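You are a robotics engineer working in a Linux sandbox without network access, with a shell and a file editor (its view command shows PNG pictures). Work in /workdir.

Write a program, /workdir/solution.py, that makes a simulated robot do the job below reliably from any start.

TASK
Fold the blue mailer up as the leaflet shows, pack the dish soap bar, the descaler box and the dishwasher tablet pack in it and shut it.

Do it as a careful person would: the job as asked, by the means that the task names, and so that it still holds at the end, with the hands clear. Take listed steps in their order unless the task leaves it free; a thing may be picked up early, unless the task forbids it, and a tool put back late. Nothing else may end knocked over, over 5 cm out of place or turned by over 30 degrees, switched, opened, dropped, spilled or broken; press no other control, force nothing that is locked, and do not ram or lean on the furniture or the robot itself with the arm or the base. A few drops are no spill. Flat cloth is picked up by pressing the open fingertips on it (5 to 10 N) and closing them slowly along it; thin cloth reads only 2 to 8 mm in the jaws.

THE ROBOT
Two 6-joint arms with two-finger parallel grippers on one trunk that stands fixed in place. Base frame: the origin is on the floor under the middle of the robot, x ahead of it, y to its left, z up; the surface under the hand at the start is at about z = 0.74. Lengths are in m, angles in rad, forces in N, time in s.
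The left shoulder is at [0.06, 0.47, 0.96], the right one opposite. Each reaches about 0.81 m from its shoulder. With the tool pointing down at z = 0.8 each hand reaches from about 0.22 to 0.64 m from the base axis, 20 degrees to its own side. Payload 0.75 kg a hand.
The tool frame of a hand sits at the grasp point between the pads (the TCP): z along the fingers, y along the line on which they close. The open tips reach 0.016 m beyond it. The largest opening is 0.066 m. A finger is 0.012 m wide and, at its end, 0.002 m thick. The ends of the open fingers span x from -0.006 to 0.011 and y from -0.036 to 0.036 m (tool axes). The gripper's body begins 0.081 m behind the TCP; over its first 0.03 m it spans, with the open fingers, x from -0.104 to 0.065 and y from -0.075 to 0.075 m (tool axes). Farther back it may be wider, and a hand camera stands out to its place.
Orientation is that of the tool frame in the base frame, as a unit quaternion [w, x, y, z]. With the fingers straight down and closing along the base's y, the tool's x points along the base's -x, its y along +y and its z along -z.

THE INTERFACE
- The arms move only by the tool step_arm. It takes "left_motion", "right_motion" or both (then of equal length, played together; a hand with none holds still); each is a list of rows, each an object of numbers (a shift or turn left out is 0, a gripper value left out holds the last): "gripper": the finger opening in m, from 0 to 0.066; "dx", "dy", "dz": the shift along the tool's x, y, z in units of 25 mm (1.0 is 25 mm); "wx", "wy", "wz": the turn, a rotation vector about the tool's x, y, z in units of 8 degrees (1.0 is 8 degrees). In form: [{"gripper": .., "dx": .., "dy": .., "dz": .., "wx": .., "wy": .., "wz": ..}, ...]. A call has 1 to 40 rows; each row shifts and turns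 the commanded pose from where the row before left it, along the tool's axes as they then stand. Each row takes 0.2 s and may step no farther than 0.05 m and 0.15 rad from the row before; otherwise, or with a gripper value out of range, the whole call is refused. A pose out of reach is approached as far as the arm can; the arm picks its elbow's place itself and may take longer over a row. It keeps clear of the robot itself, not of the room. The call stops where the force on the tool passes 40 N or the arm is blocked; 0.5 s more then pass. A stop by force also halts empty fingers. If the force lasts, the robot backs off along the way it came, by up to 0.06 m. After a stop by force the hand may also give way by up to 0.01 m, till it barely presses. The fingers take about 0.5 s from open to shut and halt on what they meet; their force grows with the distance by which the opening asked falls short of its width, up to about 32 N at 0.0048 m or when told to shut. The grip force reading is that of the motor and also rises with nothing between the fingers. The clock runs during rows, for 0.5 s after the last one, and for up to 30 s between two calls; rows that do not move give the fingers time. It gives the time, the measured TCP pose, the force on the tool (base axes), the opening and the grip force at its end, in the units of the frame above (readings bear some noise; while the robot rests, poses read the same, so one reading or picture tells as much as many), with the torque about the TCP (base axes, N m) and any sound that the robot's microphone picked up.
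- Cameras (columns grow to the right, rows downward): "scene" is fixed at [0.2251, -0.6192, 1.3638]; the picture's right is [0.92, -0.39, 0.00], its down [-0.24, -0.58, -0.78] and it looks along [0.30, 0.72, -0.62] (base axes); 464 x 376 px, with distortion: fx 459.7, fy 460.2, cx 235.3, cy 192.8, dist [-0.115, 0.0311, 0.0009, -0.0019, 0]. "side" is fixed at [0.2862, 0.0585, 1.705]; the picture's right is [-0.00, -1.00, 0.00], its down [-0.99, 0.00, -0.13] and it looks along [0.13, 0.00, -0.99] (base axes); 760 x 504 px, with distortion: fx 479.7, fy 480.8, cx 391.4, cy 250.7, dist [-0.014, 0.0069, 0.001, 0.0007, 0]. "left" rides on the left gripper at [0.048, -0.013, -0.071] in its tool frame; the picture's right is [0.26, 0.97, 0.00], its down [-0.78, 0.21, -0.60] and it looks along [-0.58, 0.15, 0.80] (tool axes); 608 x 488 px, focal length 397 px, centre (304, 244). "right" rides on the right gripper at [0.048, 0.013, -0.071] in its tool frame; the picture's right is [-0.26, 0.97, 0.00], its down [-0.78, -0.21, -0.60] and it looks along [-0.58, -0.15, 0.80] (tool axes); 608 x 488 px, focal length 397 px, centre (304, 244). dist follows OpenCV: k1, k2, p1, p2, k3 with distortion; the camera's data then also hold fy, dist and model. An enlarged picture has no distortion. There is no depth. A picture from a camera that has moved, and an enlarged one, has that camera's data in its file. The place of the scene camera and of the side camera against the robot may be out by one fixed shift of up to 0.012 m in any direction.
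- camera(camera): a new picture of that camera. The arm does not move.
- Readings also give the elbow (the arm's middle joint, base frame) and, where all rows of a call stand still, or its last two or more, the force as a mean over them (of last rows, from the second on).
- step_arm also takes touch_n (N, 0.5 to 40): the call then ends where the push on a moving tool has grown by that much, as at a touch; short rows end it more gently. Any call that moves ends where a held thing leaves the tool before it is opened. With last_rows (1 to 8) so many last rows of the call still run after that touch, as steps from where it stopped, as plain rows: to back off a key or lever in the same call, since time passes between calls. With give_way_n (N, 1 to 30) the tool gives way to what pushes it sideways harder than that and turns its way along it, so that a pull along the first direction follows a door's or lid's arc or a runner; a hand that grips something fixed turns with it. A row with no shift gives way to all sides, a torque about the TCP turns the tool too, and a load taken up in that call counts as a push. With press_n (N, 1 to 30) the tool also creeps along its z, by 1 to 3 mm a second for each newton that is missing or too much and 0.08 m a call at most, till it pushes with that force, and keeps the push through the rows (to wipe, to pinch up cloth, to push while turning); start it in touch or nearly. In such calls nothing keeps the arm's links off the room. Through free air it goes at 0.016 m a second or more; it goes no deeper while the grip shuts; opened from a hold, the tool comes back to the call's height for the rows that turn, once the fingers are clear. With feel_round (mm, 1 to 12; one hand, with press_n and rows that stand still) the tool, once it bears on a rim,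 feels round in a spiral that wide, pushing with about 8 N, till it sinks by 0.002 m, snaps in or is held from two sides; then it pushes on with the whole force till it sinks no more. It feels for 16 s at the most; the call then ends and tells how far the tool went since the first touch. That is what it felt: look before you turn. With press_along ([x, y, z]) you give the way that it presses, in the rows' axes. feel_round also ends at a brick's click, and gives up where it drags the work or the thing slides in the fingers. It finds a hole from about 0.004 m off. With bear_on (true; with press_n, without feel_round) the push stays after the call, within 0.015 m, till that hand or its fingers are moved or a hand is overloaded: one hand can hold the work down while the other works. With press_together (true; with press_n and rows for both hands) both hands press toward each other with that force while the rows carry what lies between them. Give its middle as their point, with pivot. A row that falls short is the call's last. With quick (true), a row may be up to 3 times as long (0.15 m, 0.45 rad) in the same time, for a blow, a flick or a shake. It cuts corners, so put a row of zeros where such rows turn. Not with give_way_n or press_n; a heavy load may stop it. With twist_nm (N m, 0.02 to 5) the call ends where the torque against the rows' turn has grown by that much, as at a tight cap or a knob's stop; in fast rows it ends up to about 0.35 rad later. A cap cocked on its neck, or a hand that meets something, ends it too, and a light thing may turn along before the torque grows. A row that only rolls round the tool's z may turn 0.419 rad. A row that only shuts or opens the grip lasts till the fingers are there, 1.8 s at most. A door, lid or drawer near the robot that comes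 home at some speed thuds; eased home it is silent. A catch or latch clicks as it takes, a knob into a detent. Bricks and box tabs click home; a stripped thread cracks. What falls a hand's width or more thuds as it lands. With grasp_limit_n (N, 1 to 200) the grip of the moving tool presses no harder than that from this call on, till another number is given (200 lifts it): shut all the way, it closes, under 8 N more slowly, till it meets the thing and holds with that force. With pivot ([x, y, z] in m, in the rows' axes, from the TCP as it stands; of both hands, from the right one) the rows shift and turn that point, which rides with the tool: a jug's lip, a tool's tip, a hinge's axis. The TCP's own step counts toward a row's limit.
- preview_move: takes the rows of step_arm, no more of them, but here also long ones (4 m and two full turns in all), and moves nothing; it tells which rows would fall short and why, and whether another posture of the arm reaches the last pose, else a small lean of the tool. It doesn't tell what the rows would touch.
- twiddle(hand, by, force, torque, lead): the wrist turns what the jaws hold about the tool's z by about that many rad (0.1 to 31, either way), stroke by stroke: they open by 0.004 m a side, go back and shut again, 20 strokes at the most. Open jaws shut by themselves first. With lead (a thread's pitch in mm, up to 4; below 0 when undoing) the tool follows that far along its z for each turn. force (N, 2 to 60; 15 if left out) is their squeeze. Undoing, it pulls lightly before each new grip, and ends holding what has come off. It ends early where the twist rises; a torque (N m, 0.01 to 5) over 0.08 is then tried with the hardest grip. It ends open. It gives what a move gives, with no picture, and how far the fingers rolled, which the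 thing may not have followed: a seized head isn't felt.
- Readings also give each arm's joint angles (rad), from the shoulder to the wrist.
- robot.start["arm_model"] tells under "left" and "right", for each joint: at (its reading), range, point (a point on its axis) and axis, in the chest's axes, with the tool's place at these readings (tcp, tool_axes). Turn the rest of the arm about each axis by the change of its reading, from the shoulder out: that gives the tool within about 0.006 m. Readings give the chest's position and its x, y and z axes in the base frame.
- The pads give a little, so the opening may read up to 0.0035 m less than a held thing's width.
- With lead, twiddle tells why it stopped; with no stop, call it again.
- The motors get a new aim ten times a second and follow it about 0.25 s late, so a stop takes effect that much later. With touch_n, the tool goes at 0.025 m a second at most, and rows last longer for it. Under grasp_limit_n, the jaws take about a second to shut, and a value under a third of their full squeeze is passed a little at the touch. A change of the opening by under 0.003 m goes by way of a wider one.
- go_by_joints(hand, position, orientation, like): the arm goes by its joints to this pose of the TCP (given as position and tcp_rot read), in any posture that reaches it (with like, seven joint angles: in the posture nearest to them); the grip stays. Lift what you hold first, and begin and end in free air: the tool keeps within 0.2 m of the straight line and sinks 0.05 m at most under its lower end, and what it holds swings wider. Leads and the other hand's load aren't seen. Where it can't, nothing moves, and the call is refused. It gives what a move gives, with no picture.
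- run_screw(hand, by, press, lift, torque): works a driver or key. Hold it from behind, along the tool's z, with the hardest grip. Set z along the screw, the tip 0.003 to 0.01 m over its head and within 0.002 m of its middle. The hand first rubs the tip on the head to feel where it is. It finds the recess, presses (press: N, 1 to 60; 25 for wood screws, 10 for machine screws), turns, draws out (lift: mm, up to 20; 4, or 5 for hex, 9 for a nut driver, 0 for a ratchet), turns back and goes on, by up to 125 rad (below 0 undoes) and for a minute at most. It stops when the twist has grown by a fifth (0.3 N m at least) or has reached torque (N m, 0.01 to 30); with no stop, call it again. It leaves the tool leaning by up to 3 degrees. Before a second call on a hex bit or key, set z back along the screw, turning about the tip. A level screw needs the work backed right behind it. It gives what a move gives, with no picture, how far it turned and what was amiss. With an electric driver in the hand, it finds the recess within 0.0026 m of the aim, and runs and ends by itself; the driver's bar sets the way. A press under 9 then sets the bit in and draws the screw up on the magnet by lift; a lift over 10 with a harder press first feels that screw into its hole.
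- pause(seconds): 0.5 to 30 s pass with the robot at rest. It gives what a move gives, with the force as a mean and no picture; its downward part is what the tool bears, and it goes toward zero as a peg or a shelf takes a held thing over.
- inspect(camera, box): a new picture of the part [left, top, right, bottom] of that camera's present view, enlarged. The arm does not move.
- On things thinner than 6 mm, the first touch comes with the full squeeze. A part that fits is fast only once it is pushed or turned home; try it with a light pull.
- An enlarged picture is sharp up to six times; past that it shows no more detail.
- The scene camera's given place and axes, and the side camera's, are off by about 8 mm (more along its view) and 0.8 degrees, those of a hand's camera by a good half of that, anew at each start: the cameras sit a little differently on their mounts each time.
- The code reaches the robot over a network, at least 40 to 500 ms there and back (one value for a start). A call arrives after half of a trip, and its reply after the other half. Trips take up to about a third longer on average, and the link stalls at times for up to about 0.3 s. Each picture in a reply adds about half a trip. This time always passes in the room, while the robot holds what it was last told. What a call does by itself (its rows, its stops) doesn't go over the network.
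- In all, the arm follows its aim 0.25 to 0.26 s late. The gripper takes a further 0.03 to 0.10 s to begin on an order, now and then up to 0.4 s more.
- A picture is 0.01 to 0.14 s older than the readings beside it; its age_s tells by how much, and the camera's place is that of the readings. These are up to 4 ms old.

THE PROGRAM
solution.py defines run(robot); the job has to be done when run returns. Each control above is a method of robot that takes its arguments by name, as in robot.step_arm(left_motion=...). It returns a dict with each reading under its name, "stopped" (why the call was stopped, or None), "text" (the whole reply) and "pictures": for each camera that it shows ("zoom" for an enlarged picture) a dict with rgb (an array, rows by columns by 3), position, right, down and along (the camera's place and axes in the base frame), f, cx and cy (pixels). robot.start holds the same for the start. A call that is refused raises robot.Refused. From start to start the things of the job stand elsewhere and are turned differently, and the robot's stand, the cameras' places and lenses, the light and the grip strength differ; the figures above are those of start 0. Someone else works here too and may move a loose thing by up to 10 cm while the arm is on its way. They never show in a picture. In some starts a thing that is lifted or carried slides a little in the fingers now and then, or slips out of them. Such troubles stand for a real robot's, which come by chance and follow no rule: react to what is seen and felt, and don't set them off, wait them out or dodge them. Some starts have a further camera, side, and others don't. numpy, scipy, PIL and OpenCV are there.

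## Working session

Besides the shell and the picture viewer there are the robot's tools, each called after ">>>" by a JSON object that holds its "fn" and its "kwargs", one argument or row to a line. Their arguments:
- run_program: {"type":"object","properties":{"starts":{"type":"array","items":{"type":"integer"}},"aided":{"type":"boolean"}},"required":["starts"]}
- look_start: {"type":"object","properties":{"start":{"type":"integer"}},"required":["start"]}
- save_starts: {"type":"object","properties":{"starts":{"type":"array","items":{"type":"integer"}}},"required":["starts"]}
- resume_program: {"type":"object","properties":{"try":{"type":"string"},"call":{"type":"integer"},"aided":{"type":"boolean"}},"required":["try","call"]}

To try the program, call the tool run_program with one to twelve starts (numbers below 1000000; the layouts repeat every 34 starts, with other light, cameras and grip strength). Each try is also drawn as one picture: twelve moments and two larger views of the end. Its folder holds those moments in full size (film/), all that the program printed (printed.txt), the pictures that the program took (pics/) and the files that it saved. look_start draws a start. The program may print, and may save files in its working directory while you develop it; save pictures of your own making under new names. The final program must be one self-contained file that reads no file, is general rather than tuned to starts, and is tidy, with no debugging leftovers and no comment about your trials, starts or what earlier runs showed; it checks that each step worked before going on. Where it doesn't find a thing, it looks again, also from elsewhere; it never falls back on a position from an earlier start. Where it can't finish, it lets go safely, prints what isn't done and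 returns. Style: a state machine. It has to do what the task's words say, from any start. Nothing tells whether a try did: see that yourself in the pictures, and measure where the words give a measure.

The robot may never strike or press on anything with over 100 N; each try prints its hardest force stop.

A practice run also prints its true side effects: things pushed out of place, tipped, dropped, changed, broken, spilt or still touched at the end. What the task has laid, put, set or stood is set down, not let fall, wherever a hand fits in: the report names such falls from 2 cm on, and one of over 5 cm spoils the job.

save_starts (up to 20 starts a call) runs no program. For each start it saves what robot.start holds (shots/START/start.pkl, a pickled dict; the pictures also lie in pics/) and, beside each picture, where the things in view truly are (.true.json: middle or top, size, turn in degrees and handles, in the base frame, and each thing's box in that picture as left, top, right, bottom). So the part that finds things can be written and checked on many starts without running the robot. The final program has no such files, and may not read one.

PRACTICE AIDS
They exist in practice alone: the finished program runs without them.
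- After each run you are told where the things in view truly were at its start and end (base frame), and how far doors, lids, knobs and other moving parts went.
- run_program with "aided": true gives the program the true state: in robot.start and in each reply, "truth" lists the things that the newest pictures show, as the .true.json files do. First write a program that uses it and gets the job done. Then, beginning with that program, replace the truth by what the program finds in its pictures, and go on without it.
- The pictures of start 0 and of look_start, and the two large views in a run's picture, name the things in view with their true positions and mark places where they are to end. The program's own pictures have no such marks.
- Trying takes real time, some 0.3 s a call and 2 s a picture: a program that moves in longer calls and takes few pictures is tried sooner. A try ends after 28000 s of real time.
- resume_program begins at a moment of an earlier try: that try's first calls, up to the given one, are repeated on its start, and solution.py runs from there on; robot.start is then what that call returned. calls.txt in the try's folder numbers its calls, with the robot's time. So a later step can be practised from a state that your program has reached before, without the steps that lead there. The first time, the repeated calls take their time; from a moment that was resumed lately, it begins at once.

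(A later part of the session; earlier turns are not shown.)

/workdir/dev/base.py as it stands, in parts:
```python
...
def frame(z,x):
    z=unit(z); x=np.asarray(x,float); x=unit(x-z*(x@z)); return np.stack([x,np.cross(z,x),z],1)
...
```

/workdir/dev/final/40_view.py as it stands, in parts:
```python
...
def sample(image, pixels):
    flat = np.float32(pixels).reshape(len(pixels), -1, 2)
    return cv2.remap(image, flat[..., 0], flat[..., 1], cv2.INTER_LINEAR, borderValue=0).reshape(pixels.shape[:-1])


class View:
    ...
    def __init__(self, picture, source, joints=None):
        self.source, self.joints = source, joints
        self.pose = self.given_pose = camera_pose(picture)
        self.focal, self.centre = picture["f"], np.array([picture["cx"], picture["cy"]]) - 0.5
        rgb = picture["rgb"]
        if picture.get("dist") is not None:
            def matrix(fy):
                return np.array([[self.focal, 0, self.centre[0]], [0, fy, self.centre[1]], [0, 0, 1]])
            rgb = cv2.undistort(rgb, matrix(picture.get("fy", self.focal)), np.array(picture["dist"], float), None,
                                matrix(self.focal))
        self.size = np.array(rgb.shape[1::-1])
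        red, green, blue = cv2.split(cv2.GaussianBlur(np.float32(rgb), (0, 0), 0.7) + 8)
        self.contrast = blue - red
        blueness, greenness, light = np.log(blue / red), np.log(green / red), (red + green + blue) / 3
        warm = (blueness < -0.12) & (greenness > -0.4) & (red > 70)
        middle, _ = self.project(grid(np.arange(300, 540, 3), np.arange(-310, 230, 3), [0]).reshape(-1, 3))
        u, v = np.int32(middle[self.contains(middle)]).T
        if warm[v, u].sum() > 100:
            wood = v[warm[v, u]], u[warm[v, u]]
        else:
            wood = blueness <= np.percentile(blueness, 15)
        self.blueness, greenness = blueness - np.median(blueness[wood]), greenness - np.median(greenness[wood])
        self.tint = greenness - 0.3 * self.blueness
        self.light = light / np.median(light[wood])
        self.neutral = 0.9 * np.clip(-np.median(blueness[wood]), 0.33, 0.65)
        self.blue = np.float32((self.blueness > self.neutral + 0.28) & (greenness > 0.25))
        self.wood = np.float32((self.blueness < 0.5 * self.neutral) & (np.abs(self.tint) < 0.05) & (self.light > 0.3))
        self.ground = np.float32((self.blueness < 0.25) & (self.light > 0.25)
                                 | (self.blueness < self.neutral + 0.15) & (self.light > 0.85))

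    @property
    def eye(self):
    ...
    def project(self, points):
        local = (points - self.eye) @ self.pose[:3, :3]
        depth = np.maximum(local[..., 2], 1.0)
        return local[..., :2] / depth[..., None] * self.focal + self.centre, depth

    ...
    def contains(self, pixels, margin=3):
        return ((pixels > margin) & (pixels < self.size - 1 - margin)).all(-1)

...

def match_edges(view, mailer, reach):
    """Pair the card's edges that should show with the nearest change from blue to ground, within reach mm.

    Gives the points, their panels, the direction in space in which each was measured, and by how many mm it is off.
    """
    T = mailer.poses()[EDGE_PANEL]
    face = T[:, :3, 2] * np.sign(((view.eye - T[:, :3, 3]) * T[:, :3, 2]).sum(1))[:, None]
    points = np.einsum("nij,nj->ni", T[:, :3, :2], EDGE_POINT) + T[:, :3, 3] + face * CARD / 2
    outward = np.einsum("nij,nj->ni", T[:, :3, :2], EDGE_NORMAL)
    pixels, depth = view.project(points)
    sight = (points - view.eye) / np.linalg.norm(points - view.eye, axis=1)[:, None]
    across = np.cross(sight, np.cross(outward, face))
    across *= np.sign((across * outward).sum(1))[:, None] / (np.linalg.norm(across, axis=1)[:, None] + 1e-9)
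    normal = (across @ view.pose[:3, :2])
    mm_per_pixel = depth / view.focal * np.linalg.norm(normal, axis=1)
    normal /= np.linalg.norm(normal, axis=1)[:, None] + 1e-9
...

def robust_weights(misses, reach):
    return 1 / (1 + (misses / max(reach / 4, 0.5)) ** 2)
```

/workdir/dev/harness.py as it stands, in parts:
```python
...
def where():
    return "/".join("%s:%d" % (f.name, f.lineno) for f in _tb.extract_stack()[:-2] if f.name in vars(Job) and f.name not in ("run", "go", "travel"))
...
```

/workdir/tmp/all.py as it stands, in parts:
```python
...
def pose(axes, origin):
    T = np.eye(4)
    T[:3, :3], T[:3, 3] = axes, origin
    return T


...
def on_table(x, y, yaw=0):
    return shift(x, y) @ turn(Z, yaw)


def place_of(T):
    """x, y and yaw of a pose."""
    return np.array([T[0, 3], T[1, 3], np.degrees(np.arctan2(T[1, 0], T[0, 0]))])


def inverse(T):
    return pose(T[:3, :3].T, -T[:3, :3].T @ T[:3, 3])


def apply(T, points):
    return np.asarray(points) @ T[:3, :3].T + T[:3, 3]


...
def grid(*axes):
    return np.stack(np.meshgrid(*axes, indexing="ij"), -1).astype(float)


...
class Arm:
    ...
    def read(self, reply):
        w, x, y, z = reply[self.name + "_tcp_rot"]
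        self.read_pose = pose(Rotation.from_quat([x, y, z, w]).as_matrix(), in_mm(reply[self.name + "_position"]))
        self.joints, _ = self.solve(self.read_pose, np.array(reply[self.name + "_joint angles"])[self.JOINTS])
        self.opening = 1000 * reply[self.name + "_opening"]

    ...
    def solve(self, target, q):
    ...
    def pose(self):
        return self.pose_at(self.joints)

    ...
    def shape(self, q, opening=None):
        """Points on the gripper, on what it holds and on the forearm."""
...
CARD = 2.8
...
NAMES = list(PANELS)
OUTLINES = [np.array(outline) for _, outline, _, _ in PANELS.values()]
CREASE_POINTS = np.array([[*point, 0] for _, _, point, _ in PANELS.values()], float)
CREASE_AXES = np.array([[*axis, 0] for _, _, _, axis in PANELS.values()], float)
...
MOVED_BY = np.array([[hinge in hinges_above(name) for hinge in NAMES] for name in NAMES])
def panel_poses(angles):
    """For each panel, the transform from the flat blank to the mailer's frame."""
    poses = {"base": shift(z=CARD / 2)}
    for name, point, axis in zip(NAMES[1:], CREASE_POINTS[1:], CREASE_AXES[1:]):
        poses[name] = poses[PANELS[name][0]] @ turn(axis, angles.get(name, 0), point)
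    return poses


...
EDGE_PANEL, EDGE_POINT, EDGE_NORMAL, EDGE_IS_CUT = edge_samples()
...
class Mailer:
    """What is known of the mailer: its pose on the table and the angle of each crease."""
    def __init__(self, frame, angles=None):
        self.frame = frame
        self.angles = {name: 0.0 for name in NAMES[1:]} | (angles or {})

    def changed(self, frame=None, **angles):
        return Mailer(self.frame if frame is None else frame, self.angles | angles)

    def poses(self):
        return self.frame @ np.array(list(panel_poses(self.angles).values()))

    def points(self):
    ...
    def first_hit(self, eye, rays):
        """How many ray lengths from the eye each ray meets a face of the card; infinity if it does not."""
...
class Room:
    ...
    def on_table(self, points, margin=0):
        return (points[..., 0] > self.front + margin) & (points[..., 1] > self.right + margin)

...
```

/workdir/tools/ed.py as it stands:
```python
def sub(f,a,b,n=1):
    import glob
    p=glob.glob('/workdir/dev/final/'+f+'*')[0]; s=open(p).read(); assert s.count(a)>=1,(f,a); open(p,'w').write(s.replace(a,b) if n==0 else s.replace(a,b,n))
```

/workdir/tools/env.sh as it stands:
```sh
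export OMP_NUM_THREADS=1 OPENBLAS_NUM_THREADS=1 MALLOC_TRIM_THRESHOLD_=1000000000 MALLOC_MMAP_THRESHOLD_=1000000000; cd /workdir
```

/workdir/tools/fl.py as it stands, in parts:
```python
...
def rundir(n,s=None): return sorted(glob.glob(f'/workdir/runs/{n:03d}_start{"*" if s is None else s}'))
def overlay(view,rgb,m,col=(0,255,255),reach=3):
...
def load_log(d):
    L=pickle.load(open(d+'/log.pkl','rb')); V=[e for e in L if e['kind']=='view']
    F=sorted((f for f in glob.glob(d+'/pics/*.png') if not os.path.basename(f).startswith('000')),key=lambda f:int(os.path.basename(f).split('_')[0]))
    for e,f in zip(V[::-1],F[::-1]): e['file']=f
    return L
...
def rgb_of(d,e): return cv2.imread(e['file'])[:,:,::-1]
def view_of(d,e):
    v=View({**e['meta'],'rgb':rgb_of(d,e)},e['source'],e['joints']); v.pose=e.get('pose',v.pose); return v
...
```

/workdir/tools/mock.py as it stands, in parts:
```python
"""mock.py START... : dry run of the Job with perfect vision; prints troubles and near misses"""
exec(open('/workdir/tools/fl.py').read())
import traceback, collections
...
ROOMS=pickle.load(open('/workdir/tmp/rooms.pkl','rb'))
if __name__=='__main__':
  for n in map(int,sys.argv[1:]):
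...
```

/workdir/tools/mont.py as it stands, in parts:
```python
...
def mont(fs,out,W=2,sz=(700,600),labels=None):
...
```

View /workdir/tmp/a.png

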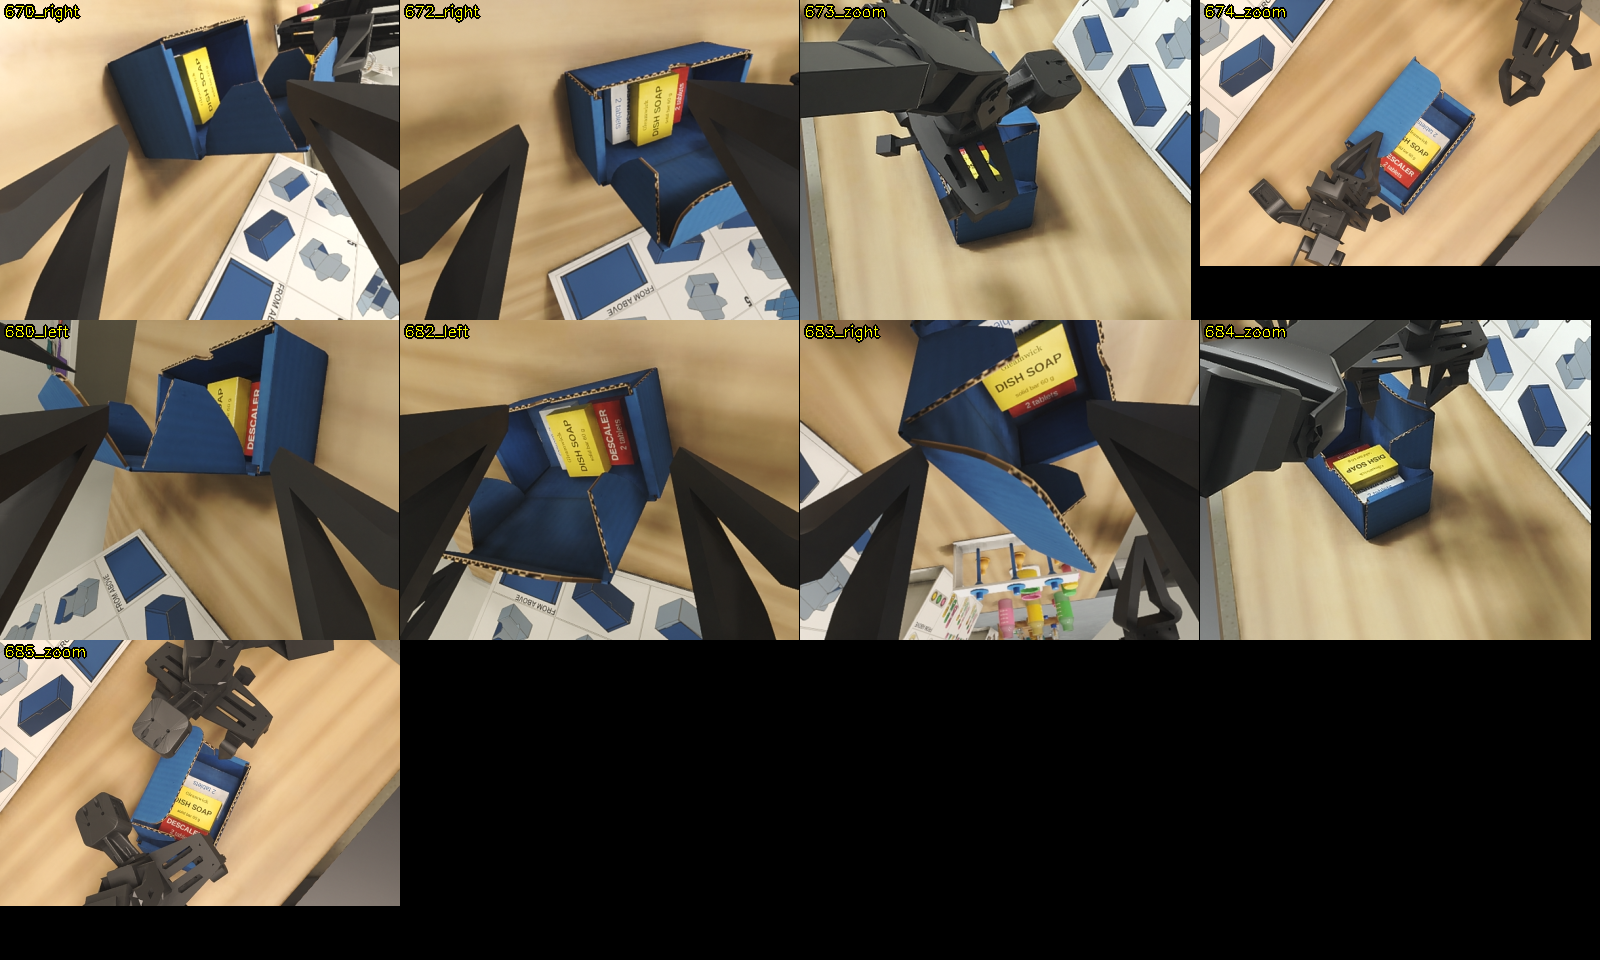

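```bash
cd /workdir; . tools/env.sh
cat > dev/final/52_tracking.py <<'E'
# ---------------------------------------------------------------- following the mailer as it is folded

class Tracker:
    """Fits the mailer's pose and creases to a set of pictures: roughly by outline and lines, then finely by edges."""

    SHRINK = 3

    def __init__(self, views, near):
        self.views = views
        self.votes = [cv2.resize(view.blue - view.ground, None, fx=1 / self.SHRINK, fy=1 / self.SHRINK,
                                 interpolation=cv2.INTER_AREA) for view in views]
        self.cell_areas = [(self.SHRINK * np.linalg.norm(view.eye - near) / view.focal) ** 2 for view in views]

    def outlines(self, mailer):
        """For each picture, a small mask of where the card should show."""
        corners = [apply(T, np.c_[outline, 0 * outline[:, 0]]) for T, outline in zip(mailer.poses(), OUTLINES)]
        ends, corners = np.cumsum([len(part) for part in corners])[:-1], np.vstack(corners)
        for view, votes in zip(self.views, self.votes):
            pixels, depth = view.project(corners)
            mask = np.zeros(votes.shape, np.uint8)
            for polygon, nearest in zip(np.split(np.int32(16 * ((pixels + 0.5) / self.SHRINK - 0.5)), ends), np.split(depth, ends)):
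                if nearest.min() > 10:
                    cv2.fillPoly(mask, [polygon], 1, shift=4)
            yield mask > 0

    def cover(self, mailer):
        """How many mm² of blue the card would cover in the pictures, less those of ground."""
        return sum(area * votes[mask].sum() for mask, votes, area in zip(self.outlines(mailer), self.votes, self.cell_areas))

    def lines(self, mailer, chosen):
        """How well the pictures show a line along the chosen edges, on the same scale."""
        total = 0
        for view in self.views:
            edges = Edges(view, mailer, chosen)
            inner = edges.profile(view.colour, np.array([-3.0]))
            change = np.abs(edges.profile(view.colour, np.array([0.0, 2, 4])) - inner).max((1, 2))
            blue, dark = edges.profile(view.blue, np.array([-3.0]))[:, 0], edges.profile(view.dark, np.array([4.0]))[:, 0]
            total += (30 * (np.clip(change / 0.35, 0, 1) - 0.45) * blue * (1 - dark)).sum()
        return total

    def slide(self, mailer, steps):
        """Move the mailer over the table while that lets it cover more blue."""
        best = self.cover(mailer)
        for step in steps:
            for _ in range(8):
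                moves = [mailer.changed(mailer.frame @ on_table(*sign * step * way))
                         for way in np.diag([1, 1, 0.5]) for sign in (1, -1)]
                scores = [self.cover(move) for move in moves]
                if max(scores) < best + 20:
                    break
                best, mailer = max(scores), moves[np.argmax(scores)]
        return mailer

    def search(self, mailer):
        """Look for the mailer all round where it was."""
        places = grid(np.arange(-120, 121, 24), np.arange(-120, 121, 24), [-24, 0, 24]).reshape(-1, 3)
        moves = sorted((mailer.changed(mailer.frame @ on_table(*place)) for place in places), key=self.cover)
        return max((self.slide(move, (12, 6, 3)) for move in moves[-4:]), key=self.cover)

    def swing(self, mailer, name, expected, doubt):
        """Try one crease at all angles that it may have."""
        chosen = MOVED_BY[EDGE_PANEL, NAMES.index(name)]
        angles = expected + 4 * np.arange(-30, 31)
        angles = angles[(np.abs(angles - expected) <= 2.5 * doubt) & (angles > lowest_angle(name)) & (angles < 160)]
        tries = [mailer.changed(**{name: angle}) for angle in angles]
        scores = np.array([self.cover(guess) + self.lines(guess, chosen) for guess in tries])
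        return tries[np.argmax(scores - 250 * np.minimum(np.abs(angles - expected) / 15, 1))] if tries else mailer

    def refine(self, mailer, doubts):
        """Gauss-Newton on the edges. Each camera may be a little out of place."""
        hinges = len(NAMES) - 1
        spread = np.r_[15, 15, 8, [doubts.get(name, 4) for name in NAMES[1:]], [0.8] * 3 * len(self.views)]
        values, place, angles = 0 * spread, place_of(mailer.frame), np.array([mailer.angles[name] for name in NAMES[1:]])
        for reach in (8, 6, 4, 3, 2, 2):
            poses = mailer.poses()
            pivots, axes = (np.einsum("nij,nj->ni", poses[:, :3, :3], v) for v in (CREASE_POINTS, CREASE_AXES))
            pivots, axes[0] = pivots + poses[:, :3, 3], Z
            rows, errors = [], []
            for index, view in enumerate(self.views):
                points, panels, across, misses = match_edges(view, mailer, reach)
                turning = np.radians(np.einsum("nhi,ni->nh", np.cross(axes, points[:, None] - pivots), across))
                J = np.zeros((len(points), len(spread)))
                J[:, :2], J[:, 2:3 + hinges] = across[:, :2], turning * (MOVED_BY[panels] | (np.arange(len(NAMES)) == 0))
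                own = slice(3 + hinges + 3 * index, 6 + hinges + 3 * index)
                J[:, own] = across
                rows.append(J)
                errors.append(misses - across @ values[own])
            J, errors = np.vstack(rows), np.concatenate(errors)
            weighted = J.T * robust_weights(errors, reach)
            values = values + np.linalg.solve(weighted @ J + np.diag(spread ** -2.0), weighted @ errors - values / spread ** 2)
            mailer = Mailer(on_table(*(place + values[:3])), dict(zip(NAMES[1:], angles + values[3:3 + hinges])))
        self.matched = int((np.abs(errors) < 1).sum())
        return mailer

    def misfit(self, mailer):
        """The share of the card's outline in the pictures that shows bare table."""
        counts = np.zeros(2)
        for mask, view in zip(self.outlines(mailer), self.views):
            v, u = self.SHRINK * np.array(np.nonzero(ndimage.binary_erosion(mask))) + 1
            counts += [image[v.clip(0, view.size[1] - 1), u.clip(0, view.size[0] - 1)].sum() for image in (view.wood, view.blue)]
        return counts[0] / max(counts.sum(), 1)

    def fit(self, mailer, before, doubts):
        """From the expected shape and the one last measured: first how far the step got, then crease by crease."""
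        expected, doubtful = mailer.angles, [name for name in NAMES if doubts.get(name, 0) >= 10]
        mailer = self.slide(mailer, (8, 4, 2))
        if doubtful:
            chosen = MOVED_BY[EDGE_PANEL][:, [NAMES.index(name) for name in doubtful]].any(1)
            shapes = [mailer.changed(**{name: before[name] + share * (expected[name] - before[name]) for name in doubtful})
                      for share in np.linspace(1, 0, 11)]
            mailer = shapes[np.argmax([self.cover(shape) + self.lines(shape, chosen) + 300 * (shape is shapes[0]) for shape in shapes])]
            mailer = self.refine(self.slide(mailer, (4, 2)), doubts)
        for name in doubtful:
            mailer = self.swing(mailer, name, expected[name], doubts[name])
        return self.refine(mailer, {name: min(doubt, 6) for name, doubt in doubts.items()})


def lowest_angle(name):
    return -60 if name.split()[-1] in ("ear", "wing", "lid", "tuck") else -3


E
python3 - <<'E'
exec(open('/workdir/tools/ed.py').read())
s=open('dev/final/40_view.py').read(); a=s.index('def match_edges'); b=s.index('def robust_weights')
s=s[:a]+'''class Edges:
    """Those of the chosen points on the card's edges that should show in a picture, and the way across each edge."""

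    def __init__(self, view, mailer, chosen=slice(None)):
        T = mailer.poses()[EDGE_PANEL[chosen]]
        face = T[:, :3, 2] * np.sign(((view.eye - T[:, :3, 3]) * T[:, :3, 2]).sum(1))[:, None]
        points = np.einsum("nij,nj->ni", T[:, :3, :2], EDGE_POINT[chosen]) + T[:, :3, 3] + face * CARD / 2
        outward = np.einsum("nij,nj->ni", T[:, :3, :2], EDGE_NORMAL[chosen])
        pixels, depth = view.project(points)
        sight = (points - view.eye) / np.linalg.norm(points - view.eye, axis=1)[:, None]
        across = np.cross(sight, np.cross(outward, face))
        across *= np.sign((across * outward).sum(1))[:, None] / (np.linalg.norm(across, axis=1)[:, None] + 1e-9)
        normal = across @ view.pose[:3, :2]
        scale = depth / view.focal * (np.linalg.norm(normal, axis=1) + 1e-9)
        normal /= np.linalg.norm(normal, axis=1)[:, None] + 1e-9
        use = np.flatnonzero(view.contains(pixels) & (depth > 40) & ((sight * face).sum(1) < -0.15))
        shows = np.abs(mailer.first_hit(view.eye, points[use] - 1.5 * outward[use] - view.eye) - 1) * depth[use] < 1.5
        behind = (mailer.first_hit(view.eye, points[use] + 3.5 * across[use] - view.eye) - 1) * depth[use]
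        cut_width = (EDGE_IS_CUT[chosen] * -(sight * outward).sum(1) * CARD / scale)[use]
        keep = shows & ((behind > 8) | (cut_width > 2))
        self.on_ground = (np.isinf(behind) | (cut_width > 3))[keep]
        self.points, self.panels, self.across, self.pixels, self.normal, self.mm_per_pixel = (
            values[use[keep]] for values in (points, EDGE_PANEL[chosen], across, pixels, normal, scale))

    def profile(self, image, offsets):
        """An image's values at offsets (pixels) across each edge."""
        return sample(image, self.pixels[:, None] + offsets[:, None] * self.normal[:, None])


def match_edges(view, mailer, reach):
    """Pair the card's edges that should show with the nearest change from blue to ground, within reach mm.

    Gives the points, their panels, the direction in space in which each was measured, and by how many mm it is off.
    """
    edges = Edges(view, mailer)
    span = np.clip(reach / np.median(edges.mm_per_pixel), 3, 70) if len(edges.points) else 3
    offsets, width = np.linspace(-span, span, 49), max(1.0, span / 24)

    def profile(image, lead):
        return edges.profile(image, offsets + lead * width)

    step = profile(view.contrast, -1) - profile(view.contrast, 1)
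    peak = step >= ndimage.maximum_filter1d(step, 2 * int(2.5 * width * 24 / span) + 1, axis=1)
    beyond = np.maximum(profile(view.ground, 2.5), profile(view.ground, 5))
    valid = peak & (step > 10) & (profile(view.blue, -2.5) > 0.5) & (beyond > 0.5)
    valid[:, [0, -1]] = False
    misses = offsets[np.where(valid, np.abs(offsets), np.inf).argmin(1)] * edges.mm_per_pixel
    found = valid.any(1) & edges.on_ground
    return edges.points[found], edges.panels[found], edges.across[found], misses[found]


'''+s[b:]
s=s.replace('''    flat = np.float32(pixels).reshape(len(pixels), -1, 2)
    return cv2.remap(image, flat[..., 0], flat[..., 1], cv2.INTER_LINEAR, borderValue=0).reshape(pixels.shape[:-1])''','''    shape = pixels.shape[:-1] + image.shape[2:]
    if pixels.size == 0:
        return np.zeros(shape)
    flat = np.float32(pixels).reshape(len(pixels), -1, 2)
    return cv2.remap(image, flat[..., 0], flat[..., 1], cv2.INTER_LINEAR, borderValue=0).reshape(shape)''')
s=s.replace('''        red, green, blue = cv2.split(cv2.GaussianBlur(np.float32(rgb), (0, 0), 0.7) + 8)
        self.contrast = blue - red
''','''        red, green, blue = cv2.split(cv2.GaussianBlur(np.float32(rgb), (0, 0), 0.7) + 8)
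        self.contrast = blue - red
        self.colour = np.log(cv2.GaussianBlur(cv2.merge([red + 12, blue]), (0, 0), 0.8))
''')
s=s.replace('''(self.light > 0.85))
''','''(self.light > 0.85))
        self.dark = (1 - self.blue) * (1 - self.ground)
''')
open('dev/final/40_view.py','w').write(s)
sub('30','''        self.angles = {name: 0.0 for name in NAMES[1:]} | (angles or {})
''','''        self.angles = {name: 0.0 for name in NAMES[1:]} | (angles or {})
        self.shape = None
''')
sub('30','''        return Mailer(self.frame if frame is None else frame, self.angles | angles)

    def poses(self):
        return self.frame @ np.array(list(panel_poses(self.angles).values()))
''','''        mailer = Mailer(self.frame if frame is None else frame, self.angles | angles)
        mailer.shape = None if angles else self.shape
        return mailer

    def poses(self):
        if self.shape is None:
            self.shape = np.array(list(panel_poses(self.angles).values()))
        return self.frame @ self.shape
''')
E
cat > tools/tr.py <<'E'
"""tr.py RUN START [noside] [v] [a-b]: run the tracker over the logged looks, chained"""
exec(open('/workdir/tools/fl.py').read())
def abbr(k): return "".join(w[0] if len(k.split())>1 else w[:2] for w in k.split())
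def entries(run,st):
    d=rundir(run,st)[0]; L=load_log(d); V={e['call']:e for e in L if e['kind']=='view'}; out=[]; prev=None
    for e in L:
        if e['kind']=='track': e['views']=[V[c] for c in e['calls']]; e['before']=prev; out.append(e); prev=e['result']
    return d,out
def track(views,m,before,doubts):
    t=Tracker(views,m.frame[:3,3]); r=t.fit(m,before,doubts); return r,t
if __name__=='__main__':
  run=int(sys.argv[1]); opts=sys.argv[3:]
  for st in sys.argv[2].split(','):
    d,E=entries(run,st); last=None; res=[]
    rng=[tuple(map(int,o.split('-'))) for o in opts if '-' in o]
    for e in E:
        if rng and not rng[0][0]<=e['calls'][-1]<=rng[0][1]: continue
        views=[view_of(d,v) for v in e['views'] if not('noside' in opts and v['source']=='side')]
        m=Mailer(e['frame'],e['angles']); before=e['before'][1] if e['before'] else m.angles
        if last is not None:
            before=last.angles; m=m.changed(**{k:last.angles[k] for k in m.angles if k not in e['doubts']})
        c=time.process_time(); r,t=track(views,m,before,e['doubts']); c=time.process_time()-c; last=r
        M,A,tilt=e['true']; dp=place_of(inverse(e['B']@M)@r.frame) if M is not None else np.zeros(3)
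        bad={abbr(k):(round(r.angles[k]),round(v)) for k,v in A.items() if abs(r.angles[k]-v)>(6 if 'ear' in k or 'top' in k or 'inner' in k else 3)}
        res.append(dp); mf=t.misfit(r)
        if bad or np.abs(dp*[1,1,2]).max()>2.5 or mf>0.02 or 'v' in opts:
            print(st,e['calls'][-1],e['state'][:14],e['where'].split('/')[-1][:12],len(views),dp,'n%d mf%.3f %.1fs'%(t.matched,mf,c),' '.join('%s%d/%d'%(k,*v) for k,v in bad.items()),flush=True)
        if 'pic' in opts:
            fs=[]
            for i,(v,ve) in enumerate(zip(views,[v for v in e['views'] if not('noside' in opts and v['source']=='side')])): fs.append(f'/workdir/tmp/o{i}.png'); cv2.imwrite(fs[-1],overlay(v,rgb_of(d,ve),r,reach=2))
            mont(fs,'/workdir/tmp/a.png',3,(560,450))
    print(st,len(res),'rms',np.sqrt(np.mean(np.square(res),0)),'mean',np.mean(res,0))
E
python3 tools/tr.py 71 0 > tmp/m1.txt 2>&1 & python3 tools/tr.py 71 22 > tmp/m2.txt 2>&1; wait; cut -c1-170 tmp/m1.txt tmp/m2.txt
```

```text
0 245 stand the back stand_back_w 3 [0.1 0.7 0.2] n289 mf0.004 0.6s li3/7 rfe21/14 rbe-6/11
0 270 stand the fron stand_front_ 3 [0.  0.5 0.1] n384 mf0.007 0.3s fr139/130 lfe-8/-1 rfe14/6
0 345 raise the righ raise_side:1 4 [ 0.1  0.1 -0.8] n746 mf0.018 0.8s ri8/1
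0 360 lock the right lock_side:16 4 [ 0.5  0.2 -0.2] n617 mf0.007 0.8s lt7/1 rt88/80
0 370 fold the left  carry:1476 4 [ 0.2  0.1 -0.3] n601 mf0.009 0.2s lt7/1 rt89/80
0 379 fold the left  hold:1496 5 [-0.  -0.2 -0.4] n732 mf0.011 0.2s rt90/80
0 390 fold the left  hold:1500 4 [-0.2  0.1 -0.3] n630 mf0.015 0.2s rfe80/89 rt92/80 rbe77/89
0 406 fold the left  fold_ears:16 4 [-1.3 -0.2 -0. ] n639 mf0.015 0.7s rfe76/89 rt91/80 rbe77/89
0 419 raise the left raise_side:1 4 [-0.  -0.5 -0.2] n670 mf0.023 0.7s rfe78/89 rt91/81 li17/1 rbe77/89 lt14/27
0 434 lock the left  lock_side:16 4 [-0.  -0.9 -0.1] n563 mf0.012 0.9s rfe77/89 rt92/81 rbe76/89
0 445 pack the desca pack:1827 5 [ 0.  -0.7 -0.1] n568 mf0.005 0.2s lt92/80 rt91/81
0 469 pack the table pack:1827 5 [ 0.1 -0.2 -0.2] n564 mf0.009 0.2s rt92/81 rfe78/89 rbe77/89
0 492 pack the soap  pack:1827 5 [-0.4 -0.2 -0.4] n561 mf0.009 0.2s lt93/80 rt92/81
0 514 fold the left  hold_tuck:18 5 [-0.4  0.4 -0.4] n594 mf0.021 0.2s rt92/81 lt94/80 rfe78/89
0 526 fold the left  hold_tuck:18 4 [-0.1  0.1 -0.8] n414 mf0.018 0.2s rt92/81 lt94/80 rbe76/89
0 537 fold the left  fold_wing:18 4 [ 0.  -0.5 -0.6] n428 mf0.018 0.5s rt93/81 lt95/80 rbe77/89
0 546 fold the right hold_tuck:18 5 [-0.1  0.1 -0.7] n576 mf0.022 0.2s lt95/80 rt93/81 rbe79/89
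0 558 fold the right hold_tuck:18 4 [ 0.   0.1 -0.2] n431 mf0.023 0.2s lt96/80 rt92/81 rfe78/89
0 569 fold the right fold_wing:18 4 [0.1 1.1 0. ] n382 mf0.025 0.5s lt96/80 rt92/81 li92/99 rfe77/89
0 576 shut the lid shut:1868 4 [ 0.7  0.6 -0.1] n420 mf0.036 0.4s lt97/80 li92/99 rt93/81
0 587 shut the lid shut:1875 5 [-0.8 -1.  -0.3] n543 mf0.021 0.2s rt93/81 lt96/81 rbe77/89
0 617 shut the lid shut:1889 5 [-0.3  1.3 -0.1] n412 mf0.024 1.2s rt92/81 rfe80/89 rbe80/89 tu84/88
0 32 rms [0.4 0.5 0.4] mean [-0.   0.1 -0.3]
22 261 stand the back stand_back_w 3 [ 0.   0.8 -0.4] n353 mf0.007 0.6s lo-1/2 rfe23/15 rbe7/14
22 325 stand the fron stand_front_ 3 [-0.4  3.9 -0. ] n469 mf0.015 0.3s fr138/127 li-6/0 lfe-10/-1
22 367 fold the right carry:1476 4 [-0.4  0.8  0.3] n790 mf0.014 0.2s lt8/1
22 383 fold the right fold_ears:16 4 [ 0.5  0.9 -0.5] n764 mf0.015 0.7s lt8/1
22 400 raise the righ raise_side:1 4 [-0.2  0.3 -0.3] n761 mf0.022 0.8s lt8/1
22 415 lock the right lock_side:16 4 [-0.3  0.6 -0.2] n573 mf0.013 0.8s lt8/1 rt99/80 ri88/99
22 424 fold the left  hold:1496 5 [-0.3  0.3 -0.2] n660 mf0.014 0.2s rt99/80 lt8/1
22 435 fold the left  hold:1500 4 [0.4 0.1 0.3] n568 mf0.011 0.2s rt100/80 ri88/99
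22 451 fold the left  fold_ears:16 4 [-0.1  0.3 -0.1] n577 mf0.011 0.6s rt100/80 ri88/99
22 464 raise the left raise_side:1 4 [ 0.3  0.  -0.4] n666 mf0.020 0.6s rt100/80 ri87/99 li8/1
22 479 lock the left  lock_side:16 4 [ 0.1 -0.5  0.2] n525 mf0.011 0.8s rt100/80 ri87/99 li121/98
22 490 pack the desca pack:1827 5 [-0.   0.2 -0.2] n492 mf0.011 0.2s lt67/82 li120/98 rt101/81
22 514 pack the table pack:1827 5 [ 0.   1.2 -0.3] n540 mf0.018 0.2s rt101/81 ri87/98
22 538 pack the soap  pack:1827 5 [ 0.1  0.1 -0.4] n475 mf0.013 0.2s lt68/82 li120/98 rt101/81
22 560 fold the left  hold_tuck:18 5 [-0.1  0.7 -0.5] n538 mf0.019 0.2s rt100/81 lt63/82 ri86/98 li119/98
22 572 fold the left  hold_tuck:18 4 [-0.4  0.1 -0.2] n479 mf0.020 0.2s rt101/81 lt63/82 ri86/98 li119/98
22 583 fold the left  fold_wing:18 4 [ 0.3 -0.3 -0.1] n446 mf0.026 0.5s rt101/81 lt63/82 li119/98 ri86/98
22 592 fold the right hold_tuck:18 5 [-0.  -0.  -0.2] n596 mf0.027 0.2s lt63/82 li119/98 rt101/81
22 604 fold the right hold_tuck:18 4 [ 0.2  0.8 -0.3] n456 mf0.026 0.2s rt101/81 lt65/82 ri86/98 li119/98
22 615 fold the right fold_wing:18 4 [-0.1  0.7 -0.2] n413 mf0.034 0.5s rt101/81 lt66/82 ri86/98 li120/98
22 622 shut the lid shut:1868 4 [0.  1.5 0. ] n369 mf0.045 0.4s lt65/82 li120/98 rt102/81 lo86/90
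22 633 shut the lid shut:1875 5 [ 1.   0.5 -0.3] n469 mf0.057 0.2s tu81/53 lt65/82 rt102/81 li120/98 ri85/98
22 663 shut the lid shut:1889 5 [0.9 1.5 0.1] n332 mf0.054 1.1s rt103/81 ri84/98 tu156/-29 li91/51
22 671 shut the lid hold_tuck:18 5 [0.1 0.1 0.2] n301 mf0.033 0.2s lt65/84 li90/51 tu156/-29
22 685 shut the lid recover:1348 5 [0.6 0.6 0.2] n401 mf0.040 0.2s rt103/81 tu156/-29 ri84/98 li94/51 lt66/84
22 692 shut the lid hold_tuck:18 5 [0.7 0.3 0.2] n489 mf0.044 0.2s tu156/-29 lt68/84 rt103/81 li90/51 ri84/98
22 707 shut the lid recover:1348 5 [0.6 0.7 0.2] n395 mf0.040 0.2s rt103/81 tu156/-29 ri84/98 li90/51 lt66/84
22 718 shut the lid recover:1348 5 [0.7 0.4 0.1] n423 mf0.046 0.2s rt103/81 ri84/98 tu156/-29 li93/51 lt67/84
22 39 rms [0.4 0.9 0.3] mean [ 0.1  0.5 -0.1]
```

```bash
cd /workdir; ls; ls dev dev/final tools; wc -l dev/final/*.py
```

```text
dev
pics
runs
shots
solution.py
start0
tmp
tools
dev:
aid.py
arm.py
base.py
e1.py
e10.py
e11.py
e12.py
e13.py
e14.py
e15.py
e16.py
e17.py
e18.py
e19.py
e2.py
e20.py
e21.py
e22.py
e23.py
e24.py
e25.py
e26.py
e27.py
e28.py
e29.py
e3.py
e30.py
e31.py
e32.py
e4.py
e5.py
e6.py
e7.py
e8.py
e9.py
final
harness.py
kin.py
model.py
none.py
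probe.py
second.py
shape.py
t.py
t2.py
x.py

dev/final:
10_geometry.py
20_arm.py
30_mailer.py
40_view.py
50_calibration.py
52_tracking.py
55_items.py
60_room.py
70_body.py
75_poses.py
80_worker.py
90_job.py

tools:
build.py
des.py
dry.py
ed.py
env.sh
ev.py
fl.py
geo.py
lg.py
lib.py
mk.py
mock.py
mont.py
ov.py
plot.py
pr.sh
show.py
tr.py
   124 dev/final/10_geometry.py
   189 dev/final/20_arm.py
   127 dev/final/30_mailer.py
   160 dev/final/40_view.py
    81 dev/final/50_calibration.py
   121 dev/final/52_tracking.py
    64 dev/final/55_items.py
    55 dev/final/60_room.py
   120 dev/final/70_body.py
   213 dev/final/75_poses.py
   169 dev/final/80_worker.py
   614 dev/final/90_job.py
  2037 total
```

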